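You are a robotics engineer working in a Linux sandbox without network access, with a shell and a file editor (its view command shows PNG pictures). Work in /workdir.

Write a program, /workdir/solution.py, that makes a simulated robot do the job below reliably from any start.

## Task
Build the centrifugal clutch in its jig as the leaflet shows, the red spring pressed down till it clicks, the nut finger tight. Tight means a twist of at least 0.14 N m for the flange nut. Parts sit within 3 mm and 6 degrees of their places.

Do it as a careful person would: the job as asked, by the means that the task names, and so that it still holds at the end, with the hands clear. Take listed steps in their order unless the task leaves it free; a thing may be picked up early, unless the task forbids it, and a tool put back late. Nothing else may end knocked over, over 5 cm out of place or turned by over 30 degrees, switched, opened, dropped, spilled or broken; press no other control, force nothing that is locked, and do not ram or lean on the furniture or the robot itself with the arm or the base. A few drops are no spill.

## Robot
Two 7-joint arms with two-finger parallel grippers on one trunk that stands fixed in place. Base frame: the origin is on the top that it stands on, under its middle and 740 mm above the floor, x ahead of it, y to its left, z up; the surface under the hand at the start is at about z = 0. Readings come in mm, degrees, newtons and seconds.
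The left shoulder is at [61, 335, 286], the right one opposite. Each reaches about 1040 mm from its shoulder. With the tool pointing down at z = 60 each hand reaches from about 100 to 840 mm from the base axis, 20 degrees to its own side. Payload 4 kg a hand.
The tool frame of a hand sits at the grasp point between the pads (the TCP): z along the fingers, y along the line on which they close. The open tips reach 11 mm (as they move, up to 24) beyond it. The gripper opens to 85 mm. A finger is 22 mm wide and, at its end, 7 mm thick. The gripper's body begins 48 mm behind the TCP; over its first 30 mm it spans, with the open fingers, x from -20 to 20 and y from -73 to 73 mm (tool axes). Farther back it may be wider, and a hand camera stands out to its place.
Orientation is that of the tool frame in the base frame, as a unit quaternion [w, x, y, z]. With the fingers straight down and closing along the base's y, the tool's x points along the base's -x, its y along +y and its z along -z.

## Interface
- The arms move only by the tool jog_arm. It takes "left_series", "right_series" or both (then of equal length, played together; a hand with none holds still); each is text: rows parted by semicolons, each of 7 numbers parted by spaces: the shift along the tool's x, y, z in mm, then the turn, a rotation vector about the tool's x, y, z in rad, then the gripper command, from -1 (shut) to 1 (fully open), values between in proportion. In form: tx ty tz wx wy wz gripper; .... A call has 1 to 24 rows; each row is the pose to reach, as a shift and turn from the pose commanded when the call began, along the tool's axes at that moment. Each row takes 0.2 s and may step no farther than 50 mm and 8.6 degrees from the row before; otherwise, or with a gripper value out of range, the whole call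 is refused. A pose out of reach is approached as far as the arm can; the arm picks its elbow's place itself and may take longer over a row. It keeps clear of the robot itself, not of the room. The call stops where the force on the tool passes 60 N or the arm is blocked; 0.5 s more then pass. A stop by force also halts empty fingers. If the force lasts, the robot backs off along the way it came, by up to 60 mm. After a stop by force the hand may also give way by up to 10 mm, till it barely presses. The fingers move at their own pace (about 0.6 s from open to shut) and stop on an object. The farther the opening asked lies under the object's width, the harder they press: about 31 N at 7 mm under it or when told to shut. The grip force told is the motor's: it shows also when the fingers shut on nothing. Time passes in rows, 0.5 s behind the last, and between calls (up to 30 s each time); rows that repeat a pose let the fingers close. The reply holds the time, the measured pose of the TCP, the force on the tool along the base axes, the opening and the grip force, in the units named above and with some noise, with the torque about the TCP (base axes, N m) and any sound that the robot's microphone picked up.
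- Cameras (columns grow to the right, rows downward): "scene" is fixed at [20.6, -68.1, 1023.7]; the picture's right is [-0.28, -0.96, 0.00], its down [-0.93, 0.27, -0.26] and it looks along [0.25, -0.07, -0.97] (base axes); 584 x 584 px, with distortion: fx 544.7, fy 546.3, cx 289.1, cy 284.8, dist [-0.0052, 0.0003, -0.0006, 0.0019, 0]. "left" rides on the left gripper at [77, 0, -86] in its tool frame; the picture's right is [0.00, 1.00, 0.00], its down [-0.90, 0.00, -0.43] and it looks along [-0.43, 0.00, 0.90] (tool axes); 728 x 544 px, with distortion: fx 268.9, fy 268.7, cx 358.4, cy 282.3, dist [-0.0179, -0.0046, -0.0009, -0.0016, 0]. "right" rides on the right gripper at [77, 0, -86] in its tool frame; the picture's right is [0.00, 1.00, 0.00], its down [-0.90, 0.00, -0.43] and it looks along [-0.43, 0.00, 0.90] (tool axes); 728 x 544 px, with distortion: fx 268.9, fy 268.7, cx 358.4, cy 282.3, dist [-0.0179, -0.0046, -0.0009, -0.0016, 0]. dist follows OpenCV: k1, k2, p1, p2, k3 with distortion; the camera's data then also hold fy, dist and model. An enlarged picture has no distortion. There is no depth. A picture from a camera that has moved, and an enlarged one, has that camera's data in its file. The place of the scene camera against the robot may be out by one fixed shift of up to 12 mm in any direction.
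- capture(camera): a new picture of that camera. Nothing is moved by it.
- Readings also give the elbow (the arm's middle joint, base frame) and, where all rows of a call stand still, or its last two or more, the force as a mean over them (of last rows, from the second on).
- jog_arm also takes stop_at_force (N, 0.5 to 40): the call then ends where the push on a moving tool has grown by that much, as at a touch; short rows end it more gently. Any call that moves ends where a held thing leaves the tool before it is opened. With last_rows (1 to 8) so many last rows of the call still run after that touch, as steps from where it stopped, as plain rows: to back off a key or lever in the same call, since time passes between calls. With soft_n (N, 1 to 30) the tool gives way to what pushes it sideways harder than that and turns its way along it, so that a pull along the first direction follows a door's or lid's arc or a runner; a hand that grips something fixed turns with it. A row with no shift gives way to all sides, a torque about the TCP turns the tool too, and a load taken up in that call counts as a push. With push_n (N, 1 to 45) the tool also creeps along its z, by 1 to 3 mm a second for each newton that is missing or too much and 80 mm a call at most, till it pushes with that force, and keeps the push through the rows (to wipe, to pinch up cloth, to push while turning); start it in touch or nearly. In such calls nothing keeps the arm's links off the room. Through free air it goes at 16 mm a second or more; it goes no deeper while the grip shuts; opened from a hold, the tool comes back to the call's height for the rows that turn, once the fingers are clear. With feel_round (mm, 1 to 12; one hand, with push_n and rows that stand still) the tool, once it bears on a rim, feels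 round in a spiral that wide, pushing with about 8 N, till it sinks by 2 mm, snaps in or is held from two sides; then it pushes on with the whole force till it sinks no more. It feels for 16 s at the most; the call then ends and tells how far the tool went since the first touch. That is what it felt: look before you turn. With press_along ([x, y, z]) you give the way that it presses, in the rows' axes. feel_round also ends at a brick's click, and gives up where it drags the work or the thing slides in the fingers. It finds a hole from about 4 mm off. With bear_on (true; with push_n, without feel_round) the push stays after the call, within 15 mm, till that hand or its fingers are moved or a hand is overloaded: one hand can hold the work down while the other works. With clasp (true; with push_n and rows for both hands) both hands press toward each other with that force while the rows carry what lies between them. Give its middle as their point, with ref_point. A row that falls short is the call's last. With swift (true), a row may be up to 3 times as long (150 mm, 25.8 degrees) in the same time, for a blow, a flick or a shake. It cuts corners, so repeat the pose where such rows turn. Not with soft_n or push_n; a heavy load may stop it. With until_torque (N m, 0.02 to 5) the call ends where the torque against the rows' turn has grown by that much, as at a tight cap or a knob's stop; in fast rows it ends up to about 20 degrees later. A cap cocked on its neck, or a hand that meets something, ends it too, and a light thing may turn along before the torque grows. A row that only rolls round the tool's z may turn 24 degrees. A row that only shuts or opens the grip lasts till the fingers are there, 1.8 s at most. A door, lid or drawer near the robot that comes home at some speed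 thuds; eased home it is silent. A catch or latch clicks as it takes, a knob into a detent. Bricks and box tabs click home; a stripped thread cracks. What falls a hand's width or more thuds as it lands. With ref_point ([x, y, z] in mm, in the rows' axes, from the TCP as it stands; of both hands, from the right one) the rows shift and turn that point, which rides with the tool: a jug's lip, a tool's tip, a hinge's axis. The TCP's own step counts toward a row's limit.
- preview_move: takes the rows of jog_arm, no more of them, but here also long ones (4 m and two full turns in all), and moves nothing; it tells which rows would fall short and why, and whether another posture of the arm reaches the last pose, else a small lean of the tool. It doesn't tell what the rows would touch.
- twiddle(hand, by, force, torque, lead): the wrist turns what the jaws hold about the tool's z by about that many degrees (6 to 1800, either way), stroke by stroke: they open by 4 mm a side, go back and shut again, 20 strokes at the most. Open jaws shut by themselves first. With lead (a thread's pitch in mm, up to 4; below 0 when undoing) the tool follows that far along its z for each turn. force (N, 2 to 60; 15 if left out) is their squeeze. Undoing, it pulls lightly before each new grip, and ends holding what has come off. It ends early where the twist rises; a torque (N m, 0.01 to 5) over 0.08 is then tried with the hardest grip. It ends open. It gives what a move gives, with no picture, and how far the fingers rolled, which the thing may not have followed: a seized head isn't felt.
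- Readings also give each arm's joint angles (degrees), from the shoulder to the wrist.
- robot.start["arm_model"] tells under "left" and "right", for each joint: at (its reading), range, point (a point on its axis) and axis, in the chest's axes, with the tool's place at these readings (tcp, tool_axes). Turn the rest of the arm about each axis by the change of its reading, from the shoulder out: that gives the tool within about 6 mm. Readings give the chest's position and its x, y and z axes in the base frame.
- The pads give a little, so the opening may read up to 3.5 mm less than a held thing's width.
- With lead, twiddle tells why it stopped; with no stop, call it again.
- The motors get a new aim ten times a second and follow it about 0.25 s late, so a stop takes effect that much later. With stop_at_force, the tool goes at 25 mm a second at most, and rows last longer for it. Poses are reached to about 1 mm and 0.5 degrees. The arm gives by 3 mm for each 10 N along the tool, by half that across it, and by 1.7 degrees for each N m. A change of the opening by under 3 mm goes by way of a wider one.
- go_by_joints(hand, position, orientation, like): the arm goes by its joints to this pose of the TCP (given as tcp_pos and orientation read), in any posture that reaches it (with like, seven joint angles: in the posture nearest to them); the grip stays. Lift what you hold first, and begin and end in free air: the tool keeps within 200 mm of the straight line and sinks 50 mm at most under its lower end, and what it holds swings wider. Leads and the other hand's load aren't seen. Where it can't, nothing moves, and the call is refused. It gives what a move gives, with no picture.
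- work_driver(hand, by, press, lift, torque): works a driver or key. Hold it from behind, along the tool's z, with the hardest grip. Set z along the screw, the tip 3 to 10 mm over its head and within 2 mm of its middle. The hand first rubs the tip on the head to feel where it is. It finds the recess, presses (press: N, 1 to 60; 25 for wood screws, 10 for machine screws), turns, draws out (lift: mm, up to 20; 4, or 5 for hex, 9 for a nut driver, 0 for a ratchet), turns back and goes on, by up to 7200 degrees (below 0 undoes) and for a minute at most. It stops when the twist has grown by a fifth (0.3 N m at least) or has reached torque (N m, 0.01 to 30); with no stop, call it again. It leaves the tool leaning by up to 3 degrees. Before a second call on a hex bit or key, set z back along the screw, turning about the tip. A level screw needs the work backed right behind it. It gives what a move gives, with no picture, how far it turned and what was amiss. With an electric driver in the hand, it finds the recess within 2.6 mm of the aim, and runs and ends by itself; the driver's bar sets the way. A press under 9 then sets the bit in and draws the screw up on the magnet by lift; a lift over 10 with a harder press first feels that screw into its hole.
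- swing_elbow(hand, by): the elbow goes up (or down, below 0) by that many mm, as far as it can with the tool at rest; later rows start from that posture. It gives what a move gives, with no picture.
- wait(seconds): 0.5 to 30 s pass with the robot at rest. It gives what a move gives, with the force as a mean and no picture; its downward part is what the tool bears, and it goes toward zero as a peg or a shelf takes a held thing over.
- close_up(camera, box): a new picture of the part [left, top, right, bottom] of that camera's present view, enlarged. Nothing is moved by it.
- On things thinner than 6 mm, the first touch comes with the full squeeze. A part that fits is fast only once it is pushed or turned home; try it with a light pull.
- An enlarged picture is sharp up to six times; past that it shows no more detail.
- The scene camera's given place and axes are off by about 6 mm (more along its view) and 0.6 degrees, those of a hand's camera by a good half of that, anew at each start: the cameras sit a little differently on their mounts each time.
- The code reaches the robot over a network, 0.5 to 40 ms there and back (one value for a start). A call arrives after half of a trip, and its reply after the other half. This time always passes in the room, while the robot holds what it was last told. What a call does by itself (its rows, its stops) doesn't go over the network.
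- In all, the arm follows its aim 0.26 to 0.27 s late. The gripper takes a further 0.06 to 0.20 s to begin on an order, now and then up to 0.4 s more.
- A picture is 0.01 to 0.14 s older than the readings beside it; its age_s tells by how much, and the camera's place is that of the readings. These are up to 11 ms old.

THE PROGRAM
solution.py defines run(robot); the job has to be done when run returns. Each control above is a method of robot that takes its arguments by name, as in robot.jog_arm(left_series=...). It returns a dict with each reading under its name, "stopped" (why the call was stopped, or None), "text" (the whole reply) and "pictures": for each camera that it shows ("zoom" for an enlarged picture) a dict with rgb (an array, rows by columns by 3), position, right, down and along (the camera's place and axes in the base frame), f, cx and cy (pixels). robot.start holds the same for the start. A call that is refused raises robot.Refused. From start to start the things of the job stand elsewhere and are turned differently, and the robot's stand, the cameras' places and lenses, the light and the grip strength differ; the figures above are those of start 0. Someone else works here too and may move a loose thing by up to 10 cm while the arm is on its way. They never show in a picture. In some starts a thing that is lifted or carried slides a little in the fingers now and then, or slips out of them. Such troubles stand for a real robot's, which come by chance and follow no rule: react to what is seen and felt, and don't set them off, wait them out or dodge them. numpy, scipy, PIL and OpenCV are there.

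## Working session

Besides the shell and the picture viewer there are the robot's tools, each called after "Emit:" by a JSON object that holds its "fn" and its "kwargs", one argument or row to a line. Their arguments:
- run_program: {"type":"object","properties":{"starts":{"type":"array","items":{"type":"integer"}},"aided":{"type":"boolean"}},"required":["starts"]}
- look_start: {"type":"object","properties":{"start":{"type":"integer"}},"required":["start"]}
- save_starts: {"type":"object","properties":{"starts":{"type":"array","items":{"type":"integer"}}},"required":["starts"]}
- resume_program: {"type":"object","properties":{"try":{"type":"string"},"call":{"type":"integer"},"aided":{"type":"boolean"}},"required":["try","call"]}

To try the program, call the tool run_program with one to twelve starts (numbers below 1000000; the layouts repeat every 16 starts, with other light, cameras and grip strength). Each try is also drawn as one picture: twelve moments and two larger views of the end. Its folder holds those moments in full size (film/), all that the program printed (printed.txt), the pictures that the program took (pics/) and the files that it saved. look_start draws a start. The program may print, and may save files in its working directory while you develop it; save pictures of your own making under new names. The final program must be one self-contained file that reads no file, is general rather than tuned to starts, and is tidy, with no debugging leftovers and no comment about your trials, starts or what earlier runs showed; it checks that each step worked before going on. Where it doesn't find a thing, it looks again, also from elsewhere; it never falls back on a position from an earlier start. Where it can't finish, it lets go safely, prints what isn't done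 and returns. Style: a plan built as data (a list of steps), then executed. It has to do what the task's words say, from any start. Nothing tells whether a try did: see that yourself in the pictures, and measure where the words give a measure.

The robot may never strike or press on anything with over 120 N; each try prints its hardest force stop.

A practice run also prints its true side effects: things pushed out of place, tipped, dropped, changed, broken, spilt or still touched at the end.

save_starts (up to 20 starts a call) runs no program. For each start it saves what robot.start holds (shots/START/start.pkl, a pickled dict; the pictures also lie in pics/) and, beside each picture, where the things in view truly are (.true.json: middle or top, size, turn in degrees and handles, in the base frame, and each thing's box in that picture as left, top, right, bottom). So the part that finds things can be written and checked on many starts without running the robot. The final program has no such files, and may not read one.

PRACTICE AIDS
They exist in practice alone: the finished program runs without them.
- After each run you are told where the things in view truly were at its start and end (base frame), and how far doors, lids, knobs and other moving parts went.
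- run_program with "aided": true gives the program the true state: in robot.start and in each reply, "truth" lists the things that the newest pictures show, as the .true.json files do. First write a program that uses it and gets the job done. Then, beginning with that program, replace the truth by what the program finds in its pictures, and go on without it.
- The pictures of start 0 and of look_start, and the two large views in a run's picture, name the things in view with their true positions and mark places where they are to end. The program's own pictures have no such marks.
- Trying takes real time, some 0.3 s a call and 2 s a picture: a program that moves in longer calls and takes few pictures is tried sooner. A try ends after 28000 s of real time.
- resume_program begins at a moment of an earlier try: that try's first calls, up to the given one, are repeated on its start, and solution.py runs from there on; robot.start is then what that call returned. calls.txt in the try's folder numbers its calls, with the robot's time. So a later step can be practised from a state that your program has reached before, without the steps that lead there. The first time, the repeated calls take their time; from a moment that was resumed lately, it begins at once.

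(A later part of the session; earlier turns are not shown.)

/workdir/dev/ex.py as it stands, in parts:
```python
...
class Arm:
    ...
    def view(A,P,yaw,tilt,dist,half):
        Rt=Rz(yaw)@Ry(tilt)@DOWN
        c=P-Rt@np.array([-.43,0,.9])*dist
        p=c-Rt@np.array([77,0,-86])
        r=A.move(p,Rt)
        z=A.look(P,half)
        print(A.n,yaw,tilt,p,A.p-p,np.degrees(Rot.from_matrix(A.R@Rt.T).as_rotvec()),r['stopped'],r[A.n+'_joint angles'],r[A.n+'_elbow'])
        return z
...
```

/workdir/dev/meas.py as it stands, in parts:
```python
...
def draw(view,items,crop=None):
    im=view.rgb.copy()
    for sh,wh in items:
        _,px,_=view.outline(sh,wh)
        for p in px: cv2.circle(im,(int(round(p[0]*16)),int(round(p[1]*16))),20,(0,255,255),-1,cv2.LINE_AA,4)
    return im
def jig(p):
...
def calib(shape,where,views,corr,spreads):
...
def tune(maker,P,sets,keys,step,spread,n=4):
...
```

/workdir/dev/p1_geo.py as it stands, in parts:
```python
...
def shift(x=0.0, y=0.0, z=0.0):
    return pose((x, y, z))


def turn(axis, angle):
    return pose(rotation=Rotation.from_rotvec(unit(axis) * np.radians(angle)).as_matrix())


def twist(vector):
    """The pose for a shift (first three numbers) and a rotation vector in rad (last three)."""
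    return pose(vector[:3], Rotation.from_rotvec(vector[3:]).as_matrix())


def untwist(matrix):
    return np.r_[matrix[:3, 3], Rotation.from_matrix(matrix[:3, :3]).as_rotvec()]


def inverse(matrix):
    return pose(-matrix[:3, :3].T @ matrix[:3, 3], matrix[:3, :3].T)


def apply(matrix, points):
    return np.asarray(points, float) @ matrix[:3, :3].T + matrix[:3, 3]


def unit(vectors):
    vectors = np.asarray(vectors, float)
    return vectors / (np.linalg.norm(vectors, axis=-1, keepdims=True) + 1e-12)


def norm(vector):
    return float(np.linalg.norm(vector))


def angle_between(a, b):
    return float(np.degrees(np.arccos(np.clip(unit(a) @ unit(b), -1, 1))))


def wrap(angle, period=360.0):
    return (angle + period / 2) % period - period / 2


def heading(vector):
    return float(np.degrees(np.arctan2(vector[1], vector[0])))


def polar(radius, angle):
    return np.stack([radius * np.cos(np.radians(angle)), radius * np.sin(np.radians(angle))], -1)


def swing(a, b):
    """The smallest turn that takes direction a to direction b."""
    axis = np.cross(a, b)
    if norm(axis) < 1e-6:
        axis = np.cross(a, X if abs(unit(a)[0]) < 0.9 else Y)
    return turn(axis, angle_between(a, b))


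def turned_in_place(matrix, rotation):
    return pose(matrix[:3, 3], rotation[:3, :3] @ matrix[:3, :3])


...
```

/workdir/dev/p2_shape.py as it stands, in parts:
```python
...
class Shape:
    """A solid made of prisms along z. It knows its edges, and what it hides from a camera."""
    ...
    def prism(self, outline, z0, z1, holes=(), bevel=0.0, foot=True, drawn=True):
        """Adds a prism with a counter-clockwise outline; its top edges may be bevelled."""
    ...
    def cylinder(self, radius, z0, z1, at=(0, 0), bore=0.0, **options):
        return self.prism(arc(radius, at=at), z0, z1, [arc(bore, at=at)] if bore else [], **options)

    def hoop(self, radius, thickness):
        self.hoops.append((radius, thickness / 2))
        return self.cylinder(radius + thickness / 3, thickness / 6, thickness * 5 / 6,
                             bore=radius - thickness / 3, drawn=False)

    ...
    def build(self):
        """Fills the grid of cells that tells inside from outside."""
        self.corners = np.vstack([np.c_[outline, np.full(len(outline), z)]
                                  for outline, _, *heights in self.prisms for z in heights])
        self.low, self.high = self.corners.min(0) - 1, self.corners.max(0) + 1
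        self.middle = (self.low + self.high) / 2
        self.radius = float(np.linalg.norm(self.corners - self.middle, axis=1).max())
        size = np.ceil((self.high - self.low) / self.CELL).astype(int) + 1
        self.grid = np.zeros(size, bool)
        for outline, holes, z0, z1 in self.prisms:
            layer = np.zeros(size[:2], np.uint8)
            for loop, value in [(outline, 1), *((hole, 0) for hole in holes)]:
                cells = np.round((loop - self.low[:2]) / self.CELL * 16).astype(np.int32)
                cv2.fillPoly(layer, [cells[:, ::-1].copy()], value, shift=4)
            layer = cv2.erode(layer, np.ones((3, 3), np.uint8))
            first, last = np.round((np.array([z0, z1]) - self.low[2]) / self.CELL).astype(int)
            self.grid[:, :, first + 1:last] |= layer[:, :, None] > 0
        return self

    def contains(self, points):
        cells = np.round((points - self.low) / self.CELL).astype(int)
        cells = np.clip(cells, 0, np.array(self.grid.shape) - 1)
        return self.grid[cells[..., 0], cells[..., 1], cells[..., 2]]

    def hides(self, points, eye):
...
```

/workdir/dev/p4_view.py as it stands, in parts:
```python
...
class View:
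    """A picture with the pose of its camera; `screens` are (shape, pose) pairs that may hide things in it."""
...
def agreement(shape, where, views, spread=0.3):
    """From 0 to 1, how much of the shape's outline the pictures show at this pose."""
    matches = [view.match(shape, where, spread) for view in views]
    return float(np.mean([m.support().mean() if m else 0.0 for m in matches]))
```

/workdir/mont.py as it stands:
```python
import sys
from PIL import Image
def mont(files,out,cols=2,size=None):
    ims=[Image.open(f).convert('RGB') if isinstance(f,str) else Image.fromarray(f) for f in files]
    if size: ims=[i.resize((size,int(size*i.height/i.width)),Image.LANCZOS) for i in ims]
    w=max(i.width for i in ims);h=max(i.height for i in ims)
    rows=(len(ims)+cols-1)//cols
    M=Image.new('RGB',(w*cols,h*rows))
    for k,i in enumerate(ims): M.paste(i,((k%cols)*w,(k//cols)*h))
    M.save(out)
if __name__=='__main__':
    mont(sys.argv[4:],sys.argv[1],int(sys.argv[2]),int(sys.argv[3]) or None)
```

```bash
cd /workdir; cat > dev/p6_arm.py <<'E'


# ---------------------------------------------------------------- arms

DOWN = pose(rotation=np.diag([-1.0, 1.0, -1.0]))
OPEN = 85.0


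def tool_pose(position, yaw, lean=(0, 0, 0)):
    """The tool pointing down, turned by yaw about the vertical and then leant by a rotation vector."""
    return pose(position) @ twist(np.r_[0, 0, 0, np.radians(lean)]) @ turn(Z, yaw) @ DOWN


def yaw_and_lean(tool):
    lean = swing(-Z, tool[:3, 2])
    return heading(-(inverse(lean) @ tool)[:3, 0]), np.degrees(untwist(lean)[3:])


def tip_depth(opening):
    """How far the finger tips reach beyond the TCP; they move on an arc."""
    return 24.3 - 57.15 + np.sqrt(57.15 ** 2 - (opening / 2 - 5.5) ** 2)


def zyz(rotation):
    return np.degrees([np.arctan2(rotation[1, 2], rotation[0, 2]), np.arccos(np.clip(rotation[2, 2], -1, 1)),
                       np.arctan2(rotation[2, 1], -rotation[2, 0])])


class Link:
    """The robot with its newest readings."""

    def __init__(self, robot):
        self.robot, self.Refused = robot, robot.Refused
        self.readings = dict(robot.start)

    def call(self, name, **arguments):
        reply = getattr(self.robot, name)(**arguments)
        self.readings.update(reply)
        return reply


class Arm:
    def __init__(self, link, name):
        self.link, self.name = link, name
        model = link.readings["arm_model"][name]
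        joints = np.array(model["point"]) + link.readings["chest position"]
        self.sense = -np.sign(model["axis"][0][2])
        self.ranges = np.array(model["range"])
        self.shoulder = np.r_[joints[0, :2], joints[1, 2]]
        self.upper, self.fore = norm(joints[3] - joints[1]), norm(joints[5] - joints[3])
        self.hand = norm(np.array(model["tcp"]) - model["point"][5])
        self.lens = link.readings["pictures"][name]
        self.told_mount = inverse(self.pose) @ View(self.lens).pose
        self.correction = np.eye(4)
        self.calibrated = False
        self.grip = OPEN

    def reading(self, key):
        return self.link.readings[f"{self.name}_{key}"]

    @property
    def pose(self):
        w, x, y, z = self.reading("orientation")
        return pose(self.reading("tcp_pos"), Rotation.from_quat([x, y, z, w]).as_matrix())

    @property
    def opening(self):
        return self.reading("grip_width")

    @property
    def mount(self):
        return self.told_mount @ self.correction

    def wrist(self, tool):
        return tool[:3, 3] - self.hand * tool[:3, 2]

    def posture(self, tool):
        """Joint angles and the elbow's place for this tool pose with the elbow on top; None out of reach."""
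        span = self.wrist(tool) - self.shoulder
        length = norm(span)
        if not abs(self.upper - self.fore) < length < self.upper + self.fore:
            return None
        along = span / length
        hinge = unit(np.cross(Z, along))
        ahead = (self.upper ** 2 - self.fore ** 2 + length ** 2) / (2 * length)
        upper = ahead * along + np.sqrt(self.upper ** 2 - ahead ** 2) * np.cross(along, hinge)
        fore = unit(span - upper)
        bend = angle_between(upper, fore)
        forearm = np.c_[np.cross(hinge, fore), hinge, fore]
        roll, nod, spin = zyz(forearm.T @ tool[:3, :3] @ np.diag([-1.0, -1.0, 1.0]))
        if abs(roll) > 110:
            roll, nod, spin = wrap(roll + 180), -nod, wrap(spin + 180)
        pitch = angle_between(Z, fore) * np.sign(fore @ np.cross(hinge, Z)) - bend
        angles = np.array([-self.sense * heading(span), wrap(pitch), 0, bend, self.sense * roll, nod, self.sense * spin])
        return angles, self.shoulder + upper

    def slack(self, tool):
        """How many degrees the joint nearest to its end has to spare, less what it should keep."""
        found = self.posture(tool)
        if found is None:
            return -90.0
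        spare = np.minimum(found[0] - self.ranges[:, 0], self.ranges[:, 1] - found[0])
        keep = [10, 10, 0, 3 if found[0][3] > 90 else 16, 10, 5, 20]
        return float((spare - keep).min())

    def sweep(self, start, goal):
        """Poses from start to goal on which the wrist goes round the shoulder and the roll stays in its range."""
        ends = []
        for tool in (start, goal):
            span = self.wrist(tool) - self.shoulder
            yaw, lean = yaw_and_lean(tool)
            roll = (yaw - heading(span)) % 360
            found = self.posture(tool)
            if found:
                roll += 360 * round((180 - self.sense * (found[0][6] + found[0][4]) - roll) / 360)
            ends.append(np.r_[norm(span[:2]), heading(span), tool[2, 3], roll, lean])
        count = int(max(norm(goal[:3, 3] - start[:3, 3]) / 30, abs(ends[1][3] - ends[0][3]) / 7,
                        norm(ends[1][4:] - ends[0][4:]) / 5)) + 1
        path = []
        for radius, bearing, height, roll, *lean in np.linspace(*ends, count + 1)[1:]:
            tool = tool_pose((0, 0, height), bearing + roll, lean)
            tool[:2, 3] = self.shoulder[:2] + polar(radius, bearing) + self.hand * tool[:2, 2]
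            path.append(tool)
        return path

    def series(self, rows):
        command = 2 * self.grip / OPEN - 1
        return {f"{self.name}_series": ";".join(" ".join(f"{v:.5f}" for v in [*row, command]) for row in rows)}

    def jog(self, rows, **options):
        return self.link.call("jog_arm", **self.series(rows), **options)

    def follow(self, path, pace=45.0, rest=0, **options):
        """Moves through poses by at most `pace` mm a row; gives why the arm was stopped, if it was."""
        path = list(path)
        while path:
            back, rows, last = inverse(self.pose), [], np.zeros(6)
            while path and len(rows) < 24 - rest:
                row = untwist(back @ path[0])
                if norm(row[3:]) > 2.6 and rows:
                    break
                count = int(max(norm(row[:3] - last[:3]) / pace, np.degrees(norm(row[3:] - last[3:])) / 8.3)) + 1
                last = last + (row - last) / count
                rows.append(last)
                if count == 1:
                    path.pop(0)
            reply = self.jog(rows + [last] * (0 if path else rest), **options)
            if reply["stopped"]:
                return reply["stopped"]
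        return None

    def set_grip(self, opening):
        self.grip = float(np.clip(opening, 0, OPEN))
        self.jog([np.zeros(6)] * 2)

    def can_follow(self, path):
        back = inverse(self.pose)
        reply = self.link.call("preview_move", **self.series([untwist(back @ tool) for tool in path]))
        return "every row is in reach" in reply["text"]

    def raise_elbow(self):
        """Brings the elbow back on top if it has drifted."""
        found = self.posture(self.pose)
        if found and norm(found[1] - self.reading("elbow")) > 90:
            self.link.call("swing_elbow", hand=self.name, by=found[1][2] - self.reading("elbow")[2])

    def photo(self, point, half):
        """An enlarged picture that reaches `half` mm to each side of a point."""
        local = apply(inverse(self.pose @ self.mount), point)
        flat = local[:2] / max(local[2], 1.0)
        flat *= 1 + self.lens["dist"][0] * min(flat @ flat, 3.0)
        size = np.array(self.lens["rgb"].shape[1::-1])
        reach = np.minimum(self.lens["f"] * half / max(local[2], 1.0) * size / size[1], size / 2)
        middle = np.clip(flat * self.lens["f"] + (self.lens["cx"], self.lens["cy"]), reach, size - reach)
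        box = [int(v) for v in np.r_[middle - reach, middle + reach]]
        picture = self.link.call("close_up", camera=self.name, box=box)["pictures"]["zoom"]
        return View(picture, self.correction)
E
cat > dev/lib.py <<'E'
import glob,pickle,time,sys,os
for f in sorted(glob.glob('/workdir/dev/p[0-9]*_*.py')): exec(compile(open(f).read(),f,'exec'))
np.set_printoptions(precision=2,suppress=True,linewidth=200)
def truth(link):
    T={}
    for t in link.readings.get('truth',[]): T.setdefault(t['name'].split()[-1],[]).append(np.array(t['centre']))
    return T
def aimcam(A,P,yaw,tilt,dist):
    t=turn(Z,yaw)@turn(Y,tilt)@DOWN
    c=(t@A.mount)
    t[:3,3]=np.array(P)-c[:3,2]*dist-c[:3,3]
    return t
E
cat > solution.py <<'E'
exec(open('/workdir/dev/lib.py').read())
def run(robot):
    link=Link(robot);L,R=Arm(link,'left'),Arm(link,'right');T=truth(link)
    def rep(A,t,s=''):
        print(A.name,s,untwist(inverse(t)@A.pose)*[1,1,1,57,57,57],np.array(A.reading('joint angles')),A.posture(t)[0].round(),A.reading('elbow'),A.posture(t)[1].round(),round(time.time()-t0,1))
    t0=time.time()
    for A in(L,R):
        t=A.pose;t2=turned_in_place(t,turn(Z,60))
        r=link.call('go_by_joints',hand=A.name,position=list(t2[:3,3]),orientation=list(np.roll(Rotation.from_matrix(t2[:3,:3]).as_quat(),1)),like=list(A.posture(t2)[0]))
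        rep(A,t2,r['stopped'])
    J=T['plate'][0];D={}
    def go(A,t):
        s=A.follow(A.sweep(A.pose,t));rep(A,t,s)
        e=A.reading('elbow');A.raise_elbow()
        if e!=A.reading('elbow'): rep(A,t,'elbow')
        A.follow([t],rest=4)
    for A,O,park,yaws in((L,R,tool_pose((330,-450,330),60),(0,60,120,180,240)),(R,L,tool_pose((330,330,330),60),(120,180,240,300,360))):
        go(O,park);D[A.name]=[]
        for y in yaws:
            for tl in (0,25) if y%120==0 else (0,):
                t=aimcam(A,J,y,tl,220)
                if A.slack(t)<0: continue
                go(A,t);v=A.photo(J,50);v.q=A.reading('joint angles');v.tool=A.pose;D[A.name].append(v.__dict__)
    pickle.dump(D,open('D.pkl','wb'))
    # gripper pictures and tip heights
    go(R,tool_pose((300,-330,120),180,(0,0,0)))
    go(L,tool_pose((300,30,150),90))
    for w in (85,60,40,20,0):
        L.set_grip(w);t=tool_pose((300,30,45),90);L.follow([t],rest=2)
        s=L.follow([shift(z=-30)@t],pace=1.3,stop_at_force=4)
        print(w,L.opening,s,L.pose[:3,3],L.reading('contact_force'),tip_depth(L.opening))
        if w==85: print(link.readings['text'])
        L.follow([t])
E
```

```text
(no output)
```

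Emit:
{"fn": "run_program", "kwargs": {
  "starts": [14],
  "aided": true
}}

```text
start 14: the program ran to its end; ended at 127 s after 77 calls; force stops 0; side effects: none; picture: runs/006_start14/film.png
truly, at the start (base frame, mm): clutch shoe middle [197.0, -124.0, 22.0], turned -176.0 degrees; clutch shoe middle [421.0, 103.0, 22.0], turned -71.0 degrees; clutch shoe middle [116.0, 20.0, 15.0], turned -8.0 degrees; three-cornered shoe cover middle [227.0, 120.0, 24.0], turned -90.0 degrees; drum spacer middle [375.0, -375.0, 18.0], turned 180.0 degrees; bronze bush middle [389.0, -307.0, 23.0], turned -85.0 degrees; sprocket drum middle [286.0, -243.0, 36.0], turned -115.0 degrees; drum washer middle [210.0, -330.0, 24.0], turned -90.0 degrees; red garter spring middle [325.0, 120.0, 26.0], turned -90.0 degrees; flange nut middle [411.0, -212.0, 20.0], turned 177.0 degrees; clutch leaflet middle [564.0, -13.0, 133.0], turned -90.0 degrees; clutch back plate middle [270.0, -100.0, 63.0], turned -90.0 degrees; clutch board middle [280.0, -100.0, 14.0], turned -90.0 degrees
truly, at the end (base frame, mm): clutch shoe middle [197.0, -124.0, 22.0], turned -176.0 degrees; clutch shoe middle [421.0, 103.0, 22.0], turned -71.0 degrees; clutch shoe middle [116.0, 20.0, 15.0], turned -8.0 degrees; three-cornered shoe cover middle [227.0, 120.0, 24.0], turned -90.0 degrees; drum spacer middle [375.0, -375.0, 18.0], turned 180.0 degrees; bronze bush middle [389.0, -307.0, 23.0], turned -85.0 degrees; sprocket drum middle [286.0, -243.0, 36.0], turned -115.0 degrees; drum washer middle [210.0, -330.0, 24.0], turned -90.0 degrees; red garter spring middle [325.0, 120.0, 26.0], turned -90.0 degrees; flange nut middle [411.0, -212.0, 20.0], turned 177.0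 degrees; clutch back plate middle [270.0, -100.0, 63.0], turned -90.0 degrees; clutch board middle [280.0, -100.0, 14.0], turned -90.0 degrees; clutch leaflet middle [564.0, -13.0, 133.0], turned -90.0 degrees
0.   0. 124.  -0.  46. 130.] [169.9, -319.3, 693.5] [ 106. -275.  701.] 94.1
right None [ 0.1  -0.9  -0.3   0.23 -0.11  0.23] [ -0.8  10.7  -0.5 138.2  -0.2  31.1   0.3] [ -0.  11.   0. 138.  -0.  31.   0.] [137.4, -335.4, 698.9] [ 139. -330.  699.] 105.0
left None [ 0.7   1.2   0.2   0.16 -0.32  0.32] [ 51.7  22.    0.2 111.7   0.2  46.6  38.6] [ 51.  22.   0. 112.   0.  46.  39.] [164.1, 209.1, 676.6] [158. 208. 676.] 109.8
85 85.2 stopped in row 18 (left hand): the force on the tool changed by as much as was asked; the commanded pose now lies on the row's line, as far along as the tool got [300.5  29.9  24.8] [0.7, 0.3, 0.2] 10.62082354867458
time_s: 103.9
left_tcp_pos: [300.5, 29.9, 24.8]
left_orientation: [0.001, 0.708, -0.706, 0.0]
left_contact_force: [0.7, 0.3, 0.2]
left_wrist_torque: [-0.01, -0.03, 0.01]
left_grip_width: 85.2
left_gripper_force: 0.4
left_joint angles: [51.6, 37.3, 0.8, 118.3, -1.4, 24.5, 40.1]
left_elbow: [222.5, 132.8, 622.5]
right_tcp_pos: [299.8, -330.2, 120.4]
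right_orientation: [-0.001, 1.0, 0.0, -0.001]
right_contact_force: [-0.3, 0.0, -0.1]
right_wrist_torque: [-0.02, 0.04, 0.05]
right_grip_width: 85.3
right_gripper_force: 0.1
right_joint angles: [-0.9, 10.7, -0.5, 138.2, -0.1, 31.1, 0.5]
right_elbow: [139.3, -335.3, 697.2]
left joints allow a turn about the tool's z of: [200.0, -280.0]
chest position: [-0.0, 0.2, 285.9]
chest axes: [[1.0, 0.0, 0.0], [0.0, 1.0, 0.0], [0.0, 0.0, 1.0]]
stopped in row 18 (left hand): the force on the tool changed by as much as was asked; the commanded pose now lies on the row's line, as far along as the tool got
60 60.4 stopped in row 12 (left hand): the force on the tool changed by as much as was asked; the commanded pose now lies on the row's line, as far along as the tool got [300.   29.2  32.8] [0.5, 0.3, -0.3] 18.68671021708701
40 40.5 stopped in row 9 (left hand): the force on the tool changed by as much as was asked; the commanded pose now lies on the row's line, as far along as the tool got [300.   31.3  36.4] [-0.6, -1.0, 0.8] 22.363766399331972
20 20.6 stopped in row 8 (left hand): the force on the tool changed by as much as was asked; the commanded pose now lies on the row's line, as far along as the tool got [300.3  30.5  38.2] [-0.4, 0.0, 1.2] 24.098068448367947
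0 0.0 stopped in row 8 (left hand): the force on the tool changed by as much as was asked; the commanded pose now lies on the row's line, as far along as the tool got [299.7  30.5  38. ] [0.0, -0.5, -0.2] 24.03472993695233
```

```bash
cd /workdir; head -32 runs/006_start14/printed.txt | cut -c1-190 | awk 'NR<=14 || /elbow/'; cat > /tmp/m.py <<'E'
exec(open('/workdir/dev/meas.py').read())
D=pickle.load(open('runs/006_start14/D.pkl','rb'))
JP,_,_=pickle.load(open('/workdir/dev/jigfit.pkl','rb'))
JP.update(zp=40,t=2.5,b0=.4,zh=56,b2=.6,b3=.7,rt=4.9,z1=63,z2=48,c1=28,c2=28,a2=62,r1=3,r2=2.5,rh=11,zs=83.3)
s=jig(JP)
for h in D:
    V=[]
    for d in D[h]:
        v=View.__new__(View);v.__dict__=d;V.append(v)
    W,C=calib(s,shift(270,-100,14),V,np.eye(4),(3,2,2,1.4,1,.7,.5,.35,.25,.18))
    print(h,untwist(W),untwist(C))
    for v in V:
        w=fit(s,W,[v],COARSE+FINE,turns=(2,2,2))
        print(untwist(inverse(W)@w)*[1,1,1,57,57,57],round(agreement(s,w,[v]),2),v.q)
E
python3 /tmp/m.py
```

```text
left None [-0.14 -0.04  0.3  -0.1  -0.06  0.25] [42.5 33.7 -0.3 47.   0.3 99.5 77.4] [43. 34.  0. 47.  0. 99. 77.] [236.0, 175.0, 637.3] [231. 172. 637.] 4.9
right None [ 0.21 -0.24  0.2  -0.2  -0.2   0.11] [ -14.9    6.1    2.2   89.3   -0.5   84.6 -102.8] [ -17.    6.    0.   89.   -0.   84. -103.] [100.4, -348.0, 702.8] [ 102. -342.  704.] 9.5
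right None [ 0.65  0.32 -0.3   0.51  0.03  0.15] [-18.7  -2.2   5.3 104.4   0.3  77.3 -96.1] [-24.  -2.   0. 104.  -0.  78. -96.] [44.4, -330.3, 708.4] [  49. -325.  707.] 11.2
left None [-0.41 -2.58  0.27 -0.11  0.   -0.34] [ 54.1  30.7 -17.7  92.3  10.6  58.8 104.6] [ 66.  29.   0.  93.   0.  58. 114.] [190.4, 161.0, 648.1] [144. 144. 654.] 16.3
left None [ 0.44  0.32 -0.44  0.4   0.18  0.32] [ 35.6  45.5 -25.2  73.2  -3.4  78.4 125.2] [ 49.  43.   0.  74. -19.  81. 137.] [306.0, 161.6, 584.2] [248. 114. 594.] 21.6
left None [ 0.48  0.57  0.17  0.06 -0.1  -0.1 ] [64.4 31.  -2.1 89.7  1.4 59.3 52.9] [66. 31.  0. 90.  0. 59. 54.] [158.5, 138.4, 646.3] [149. 133. 647.] 27.4
left None [-0.76  0.41  0.37  0.16  0.04 -0.25] [72.6 32.1 13.5 88.3 -8.  60.5  2.6] [64. 32.  0. 88.  0. 60. -4.] [130.7, 117.2, 640.6] [158. 129. 642.] 32.4
left None [-0.15  0.1  -0.61  0.2   0.09  0.06] [ 78.2  15.1  14.5 124.4  -5.1  16.   -0.4] [ 66.  15.   0. 124.  10.  16. -15.] [89.6, 223.5, 692.6] [104. 229. 692.] 37.4
left None [-0.41  1.02  0.37 -0.11  0.34 -0.11] [ 81.3  32.9  29.9  90.4 -17.6  61.2 -47. ] [ 62.  31.   0.  89.   0.  59. -62.] [100.8, 100.8, 638.3] [161. 138. 646.] 42.0
left None [-0.31  0.21  0.37  0.21 -0.14  0.41] [ 90.6  34.3  45.4  94.1 -26.9  63.3 -97.3] [  62.   29.    0.   93.    0.   58. -122.] [63.6, 88.1, 630.7] [156. 149. 654.] 47.1
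left elbow [ 0.25 -0.22  0.07  0.11 -0.2   0.25] [  78.3   30.2   25.1   93.8  -14.6   59.3 -108.4] [  62.   29.    0.   93.    0.   58. -122.] [108.9, 122.0, 645.9] [156. 149. 654.] 48.7
left None [-0.52  0.4  -0.56 -0.02  0.27  0.5 ] [  92.1   47.7   30.6   68.9   -2.2   83.8 -126.2] [  77.   45.    0.   69.   17.   85. -141.] [55.6, 17.6, 569.0] [126.  38. 581.] 53.0
left None [ 0.16  0.48  0.2   0.02 -0.25 -0.1 ] [ 15.8  -5.9  14.  107.7   1.7  77.9 117.7] [  0.  -5.   0. 107.   0.  78. 120.] [21.6, 344.4, 704.0] [ 23. 330. 705.] 62.7
right None [-0.65 -0.84 -0.77  0.24 -0.27  0.1 ] [  21.6   12.3  -26.2  122.     7.    46.9 -112.2] [  44.   11.    0.  123.   -0.   47. -104.] [144.9, -306.8, 697.1] [ 115. -276.  700.] 66.
right elbow [-0.17 -0.06 -0.17 -0.16  0.04  0.25] [ 16.2  17.4 -39.3 118.1  14.6  49.1  -4. ] [ 48.  13.   0. 119.  -0.  48.  12.] [179.1, -304.6, 689.6] [ 124. -258.  696.] 82.4
right elbow [-0.61 -0.12 -0.67  0.17  0.3   0.16] [ 22.4  14.7 -33.  119.9  10.3  48.2  58.3] [ 51.  12.   0. 121.  -0.  47.  69.] [156.8, -293.4, 694.6] [ 115. -263.  698.] 89.9
left [ 269.54  -101.567   11.716   -0.       0.      -0.001] [-0.924 -5.697  2.808 -0.007  0.001 -0.001]
[-0.142 -0.023 -0.087 -0.118  0.109 -0.057] 0.73 [53.7, 30.3, -18.0, 92.9, 10.5, 58.6, 105.2]
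[ 0.168  0.066  0.731 -0.147 -0.243 -0.001] 0.74 [36.2, 45.6, -24.8, 72.9, -2.9, 78.8, 124.5]
[ 0.337 -0.192 -0.206 -0.202 -0.011 -0.064] 0.74 [64.1, 31.1, -2.3, 89.5, 1.3, 59.4, 53.2]
[-0.058  0.131 -0.204 -0.059 -0.064 -0.068] 0.7 [72.1, 32.4, 13.2, 87.7, -8.2, 61.1, 3.5]
[-0.147 -0.08   0.639  0.178  0.027 -0.008] 0.74 [76.8, 15.3, 13.3, 124.2, -6.1, 16.2, 0.7]
[-0.478  0.043 -0.784 -0.01   0.071 -0.016] 0.78 [80.8, 32.8, 29.7, 90.2, -17.8, 61.8, -46.6]
[-0.258 -0.198 -0.639  0.016  0.073 -0.039] 0.75 [78.8, 30.0, 25.5, 94.1, -14.4, 58.9, -109.1]
[-0.117 -0.385  0.616 -0.268  0.168  0.008] 0.74 [91.9, 47.3, 30.6, 69.7, -2.6, 83.1, -126.5]
right [ 269.997 -100.299   13.452   -0.       0.      -0.01 ] [ 0.605 -2.389 -1.034 -0.01  -0.008 -0.001]
[-0.047 -0.09  -0.291 -0.076  0.031 -0.013] 0.71 [21.9, 12.5, -26.1, 121.8, 7.4, 47.2, -112.7]
[-0.     0.196  0.554  0.28  -0.054  0.048] 0.75 [52.5, 25.7, -24.4, 110.2, 29.2, 68.4, -152.9]
[-0.228  0.054 -0.519 -0.056  0.028  0.008] 0.79 [8.3, 18.2, -45.5, 118.8, 16.9, 49.5, -63.4]
[-0.152 -0.327 -0.368 -0.064 -0.042  0.017] 0.74 [16.2, 17.5, -39.4, 118.2, 14.8, 48.9, -3.7]
[ 0.052 -0.064  0.369 -0.06   0.052 -0.012] 0.72 [23.0, 14.6, -33.2, 120.1, 10.9, 47.9, 57.7]
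[-0.18  -0.052  0.016 -0.058  0.077 -0.028] 0.74 [10.2, 15.7, -47.8, 122.1, 15.6, 48.5, 112.5]
```

```bash
cd /workdir; cat > /tmp/m.py <<'E'
exec(open('/workdir/dev/meas.py').read())
D=pickle.load(open('runs/006_start14/D.pkl','rb'))
for h in D:
    for d in D[h]:
        m=inverse(d['tool'])@d['told'];print(h,m[:3,3],np.degrees(untwist(m)[3:]),round(heading(-d['tool'][:3,0])))
E
python3 /tmp/m.py
```

```text
left [ 77.297  -1.285 -84.903] [-19.855 -20.033  88.411] 0
left [ 76.828  -1.302 -85.117] [-19.978 -20.024  88.432] 0
left [ 78.386  -0.36  -84.886] [-19.99  -20.005  88.48 ] 60
left [ 77.922   1.652 -84.586] [-19.984 -20.045  88.485] 120
left [ 77.181   1.504 -84.847] [-19.958 -19.868  88.513] 120
left [ 76.427   1.653 -84.853] [-20.058 -19.908  88.502] -180
left [ 75.278   0.542 -84.619] [-20.084 -20.033  88.52 ] -120
left [ 74.966   0.214 -85.693] [-20.155 -20.05   88.448] -120
right [ 77.112   0.221 -86.556] [-19.885 -19.913  88.371] 120
right [ 77.128   0.273 -86.421] [-19.954 -19.885  88.522] 120
right [ 76.826   0.18  -86.954] [-20.009 -19.891  88.515] -180
right [ 76.543  -0.258 -86.468] [-20.112 -20.015  88.373] -120
right [ 76.783  -0.221 -86.582] [-20.037 -20.145  88.348] -60
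right [ 77.273  -0.201 -86.546] [-19.929 -20.083  88.462] 0
```

```bash
cd /workdir; cat >> dev/meas.py <<'E'
def shoe(p):
    s=Shape(1.0)
    a0,a1=p['a0'],p['a1']
    s.prism(np.vstack([arc(p['ro'],a0,a1),arc(p['ri'],a1,a0)]),0,p['h'],[arc(p['h1'],at=polar(p['c1'],0)),arc(p['h2'],at=polar(p['c2'],p['a2']))])
    s.prism(np.vstack([arc(p['rl'],p['a3'],a1),arc(p['ro'],a1,p['a3'])]),p['zl0'],p['zl1'])
    s.prism(np.vstack([arc(p['rp'],a0,a1),arc(p['ri'],a1,a0)]),p['h'],p['H'])
    return s.build()
SP=dict(a0=-14,a1=98,ro=34,ri=12,h=10.5,h1=3.3,h2=3,c1=28,c2=28,a2=62,rl=36.3,a3=14,zl0=.3,zl1=10,rp=16,H=16)
def cover(p):
    o=np.vstack([arc(p['rho'],120*k-60,120*k+60,polar(p['c'],120*k)) for k in range(3)])
    return Shape(1.0).prism(o,0,p['t'],[arc(p['b'])]+[arc(p['h'],at=polar(p['c1'],120*k)) for k in range(3)]).build()
CP=dict(rho=6.2,c=28,t=2.5,b=6.3,h=3.4,c1=28)
def spring(p): return Shape(1.0).hoop(p['R'],p['t']).build()
def tube(p): return Shape(.7).cylinder(p['R'],0,p['h'],bore=p['b'],bevel=p['bev']).build()
def nut(p):
    s=Shape(.7).cylinder(p['R'],0,p['t'],bore=p['b'])
    return s.prism(polar(p['c'],np.arange(0,360,60)),p['t'],p['h'],[arc(p['b'])],bevel=p['bev']).build()
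def drum(p):
    s=Shape(1.5).cylinder(p['R'],0,p['h'],bevel=p['bev']) 
    s=Shape(1.5).prism(arc(p['R']),0,p['h'],[arc(p['hr'],at=polar(p['hc'],60*k)) for k in range(6)]+[arc(p['b'])],bevel=0)
    s.cylinder(p['rh'],p['h'],p['H'],bore=p['b'],foot=False)
    n=12
    o=np.vstack([polar(np.array([p['r0'],p['r0'],p['r1'],p['r1']]),p['as']+360/n*(k+np.array([-.58,-.3,-.07,.07])+.0)) for k in range(n)])
    o=np.vstack([polar(np.array([p['r0'],p['r1'],p['r1'],p['r0']]),p['as']+360/n*(k+np.array([-.3,-.07,.07,.3]))) for k in range(n)])
    s.prism(o,p['s0'],p['s1'],[arc(p['rh'])])
    return s.build()
def views(zs,C,c):
    V=[]
    for z in zs:
        v=View(z);v.told=pose(z['tp']+v.told[:3,:3]@c,v.told[:3,:3]);v.pose=v.told@C;V.append(v)
    return V
def seek(s,W,V,yaws,**k):
    r=[fit(s,W@turn(Z,y)@shift(*(-s.middle*[1,1,0] if k.get('mid') else [0,0,0])),V,(3,2)+COARSE+FINE,turns=(.01,.01,20)) for y in yaws]
    return max(r,key=lambda w:agreement(s,w,V))
E
cat > /tmp/m.py <<'E'
exec(open('/workdir/dev/meas.py').read())
D6=pickle.load(open('runs/006_start14/D.pkl','rb'));D=pickle.load(open('runs/005_start14/D.pkl','rb'))
JP,_,_=pickle.load(open('/workdir/dev/jigfit.pkl','rb'))
JP.update(zp=40,t=2.5,b0=.4,zh=56,b2=.6,b3=.7,rt=4.9,z1=63,z2=48,c1=28,c2=28,a2=62,r1=3,r2=2.5,rh=11,zs=83.3)
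s=jig(JP);CAL={}
for h in D6:
    V=[]
    for d in D6[h]:
        v=View.__new__(View);v.__dict__=d;V.append(v)
    c=np.mean([v.told[:3,:3].T@(v.told[:3,3]-v.tool[:3,3]) for v in V],0)
    for v in V: v.told=pose(v.tool[:3,3]+v.told[:3,:3]@c,v.told[:3,:3])
    if h=='left': V+=views(D['jig'][:6],np.eye(4),c)
    W,C=calib(s,shift(270,-100,14),V,np.eye(4),(3,2,2,1.4,1,.7,.5,.35,.25,.18))
    print(h,untwist(W),untwist(C));CAL[h]=(C,c)
pickle.dump(CAL,open('dev/cal14.pkl','wb'))
L,R=CAL['left'],CAL['right']
jobs={'shoe':(shoe,SP,views(D['shoe'],*L),shift(421,103,14),range(-70,-20,12),1),
'cover':(cover,CP,views(D['cover'],*L),shift(220,120,23.5),[0],0),
'spring':(spring,dict(R=21,t=5),views(D['spring'],*L),shift(325,120,23),[0],0),
'spacer':(tube,dict(R=11.75,h=8,b=6.3,bev=.5),views(D['spacer'],*R),shift(375,-375,14),[0],0),
'bush':(tube,dict(R=8.5,h=18,b=6.3,bev=.6),views(D['bush'],*R),shift(389,-307,14),[0],0),
'washer':(tube,dict(R=13,h=2.5,b=5.3,bev=.3),views(D['washer'],*R),shift(210,-330,23.3),[0],0),
'nut':(nut,dict(R=11,t=2,b=5.1,c=9.8,h=12,bev=.6),views(D['nut'],*R),shift(411,-212,14),[0,20,40],0),
'drum':(drum,{'R':41,'h':30,'bev':1,'hr':4.5,'hc':28,'b':8.8,'rh':14,'H':44,'r0':16.5,'r1':20.5,'as':15,'s0':35,'s1':39},views(D['drum'][:3],*R),shift(286,-243,14),[0,20,40],0)}
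ims=[];out={}
for n,(mk,P,V,W,yaws,mid) in jobs.items():
    s=mk(P);w=seek(s,W,V,yaws,mid=mid);print(n,untwist(w),agreement(s,w,V),flush=True)
    ims.append(draw(V[1],[(s,w)]));out[n]=(P,w)
pickle.dump(out,open('dev/pf.pkl','wb'))
mont(ims,'/tmp/a.png',3,600)
E
python3 /tmp/m.py
```

```text
left [270.051 -99.927  13.264  -0.      0.      0.007] [-2.132 -4.835  1.386 -0.006  0.006 -0.008]
right [270.161 -99.942  13.036  -0.      0.     -0.004] [ 0.017 -2.504 -0.746 -0.009 -0.006 -0.007]
shoe [402.53  113.437  13.347   0.     -0.     -1.241] 0.5594953449616492
cover [219.685 119.29   23.111   0.     -0.      0.007] 0.47144046534540746
spring [325.074 120.41   22.756  -0.      0.      0.245] 0.5095952899432444
spacer [ 375.071 -374.57    14.093   -0.      -0.      -0.562] 0.5732746092465194
bush [ 388.988 -306.573   13.712   -0.      -0.      -0.056] 0.7150608374320861
washer [ 209.928 -329.733   22.541   -0.      -0.      -0.116] 0.7602646825935447
nut [ 410.743 -211.713   13.914   -0.      -0.      -0.062] 0.7557979762944295
drum [ 285.893 -243.028   13.448   -0.       0.       0.073] 0.39140520809761664
```

View /tmp/a.png

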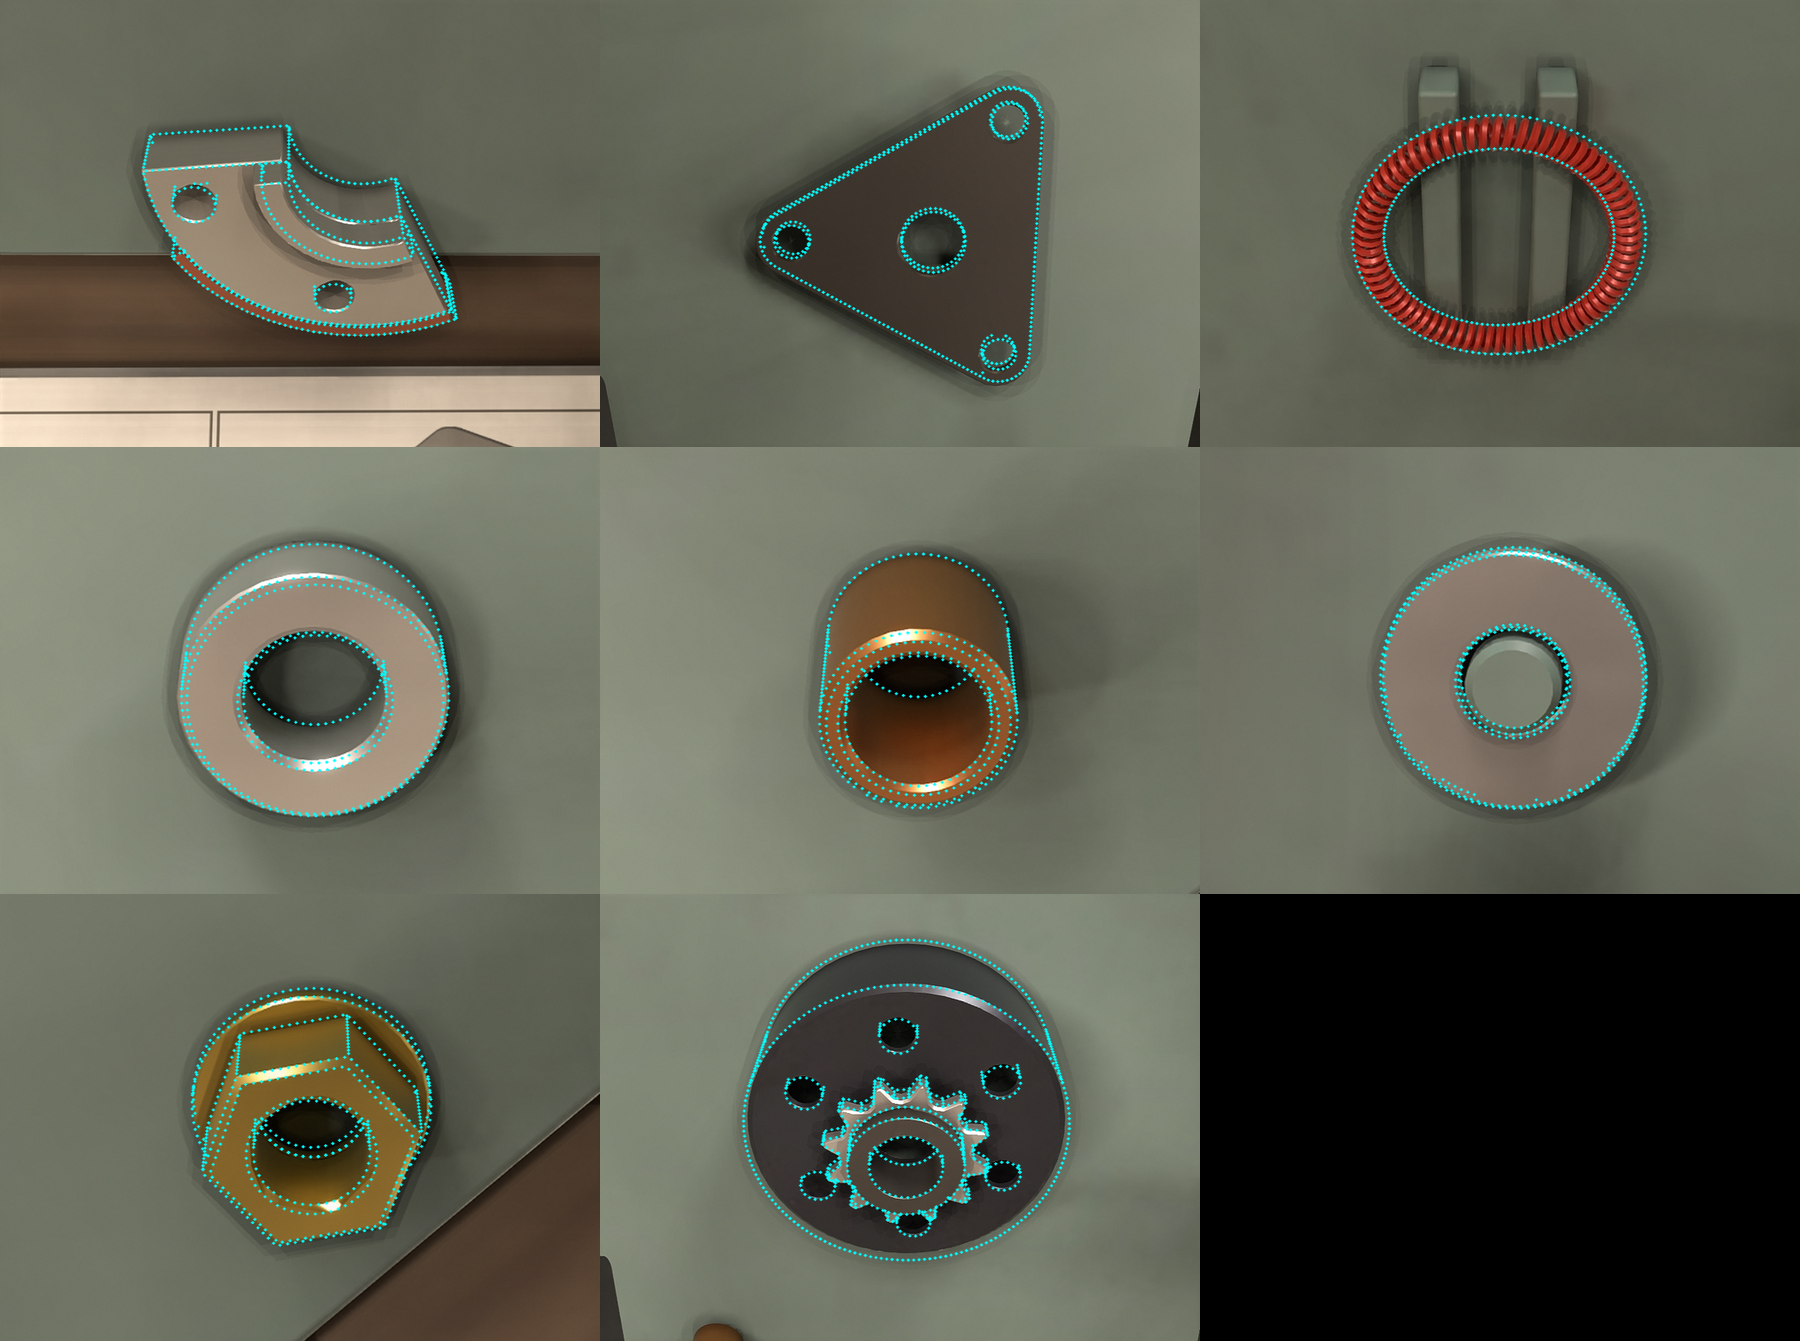

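```bash
cd /workdir; python3 - <<'E'
s=open('dev/p2_shape.py').read()
s=s.replace('''            self.grid[:, :, first + 1:last] |= layer[:, :, None] > 0
        return self
''','''            self.grid[:, :, first + 1:last] |= layer[:, :, None] > 0
        inward = np.cross(Z, self.tangents)
        (below, above), (out_below, out_above) = ([self.contains(self.points + side * inward + up * Z)
                                                   for up in (-1.2, 1.2)] for side in (1.0, -1.0))
        flush = below & above & (out_below == out_above)
        self.points, self.tangents = self.points[~flush], self.tangents[~flush]
        return self
''')
open('dev/p2_shape.py','w').write(s)
E
cat > /tmp/m.py <<'E'
exec(open('/workdir/dev/meas.py').read())
D=pickle.load(open('runs/005_start14/D.pkl','rb'))
CAL=pickle.load(open('dev/cal14.pkl','rb'));out=pickle.load(open('dev/pf.pkl','rb'))
ims=[]
for n,mk,h in(('shoe',shoe,'left'),('cover',cover,'left'),('spring',spring,'left'),('spacer',tube,'right'),('bush',tube,'right'),('washer',tube,'right'),('nut',nut,'right'),('drum',drum,'right')):
    P,w=out[n];V=views(D[n][:3] if n=='drum' else D[n],*CAL[h])
    if n=='drum':P.update(R=40.3,h=29)
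    for step,spread in((.3,.5),(.15,.3),(.07,.2)):
        tune(mk,P,[(w,V)],[k for k in P if k not in('bev',)],step,spread,3)
        s=mk(P);w=fit(s,w,V,turns=(.01,.01,5))
    print(n,untwist(w),round(agreement(s,w,V),2),P,flush=True)
    ims.append(draw(V[-1 if n in('shoe','drum') else 0],[(s,w)]));out[n]=(P,w)
pickle.dump(out,open('dev/pf2.pkl','wb'))
mont([ims[0],ims[-1]],'/tmp/a.png',2)
E
python3 /tmp/m.py
```

```text
shoe [402.466 113.411  13.337   0.     -0.     -1.242] 0.74 {'a0': -14.0, 'a1': 96.8, 'ro': 34.0, 'ri': 12.9, 'h': 10.27, 'h1': 3.38, 'h2': 3.15, 'c1': 27.85, 'c2': 27.7, 'a2': 62.46, 'rl': 36.3, 'a3': 14.42, 'zl0': 0.38, 'zl1': 10.3, 'rp': 16.83, 'H': 16.3}
cover [220.005 119.848  22.934   0.     -0.      0.006] 0.69 {'rho': 6.72, 'c': 28.0, 't': 2.28, 'b': 6.52, 'h': 3.62, 'c1': 28.0}
spring [324.842 120.021  23.084  -0.      0.      0.25 ] 0.68 {'R': 20.63, 't': 4.93}
spacer [ 375.072 -374.788   13.928   -0.      -0.      -0.592] 0.69 {'R': 12.05, 'h': 7.55, 'b': 6.38, 'bev': 0.5}
bush [ 388.977 -306.566   13.875   -0.      -0.      -0.061] 0.73 {'R': 8.57, 'h': 17.86, 'b': 6.22, 'bev': 0.6}
washer [ 209.931 -329.731   22.591   -0.      -0.      -0.156] 0.78 {'R': 13.07, 'h': 2.36, 'b': 5.15, 'bev': 0.3}
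nut [ 410.741 -211.712   14.233   -0.      -0.      -0.062] 0.76 {'R': 11.0, 't': 1.4, 'b': 5.1, 'c': 9.8, 'h': 11.64, 'bev': 0.6}
drum [ 286.073 -243.013   13.279   -0.       0.       0.074] 0.62 {'R': 40.29, 'h': 27.59, 'bev': 1, 'hr': 4.2, 'hc': 27.92, 'b': 9.09, 'rh': 14.15, 'H': 43.33, 'r0': 16.71, 'r1': 20.36, 'as': 15.14, 's0': 35.74, 's1': 39.3}
```

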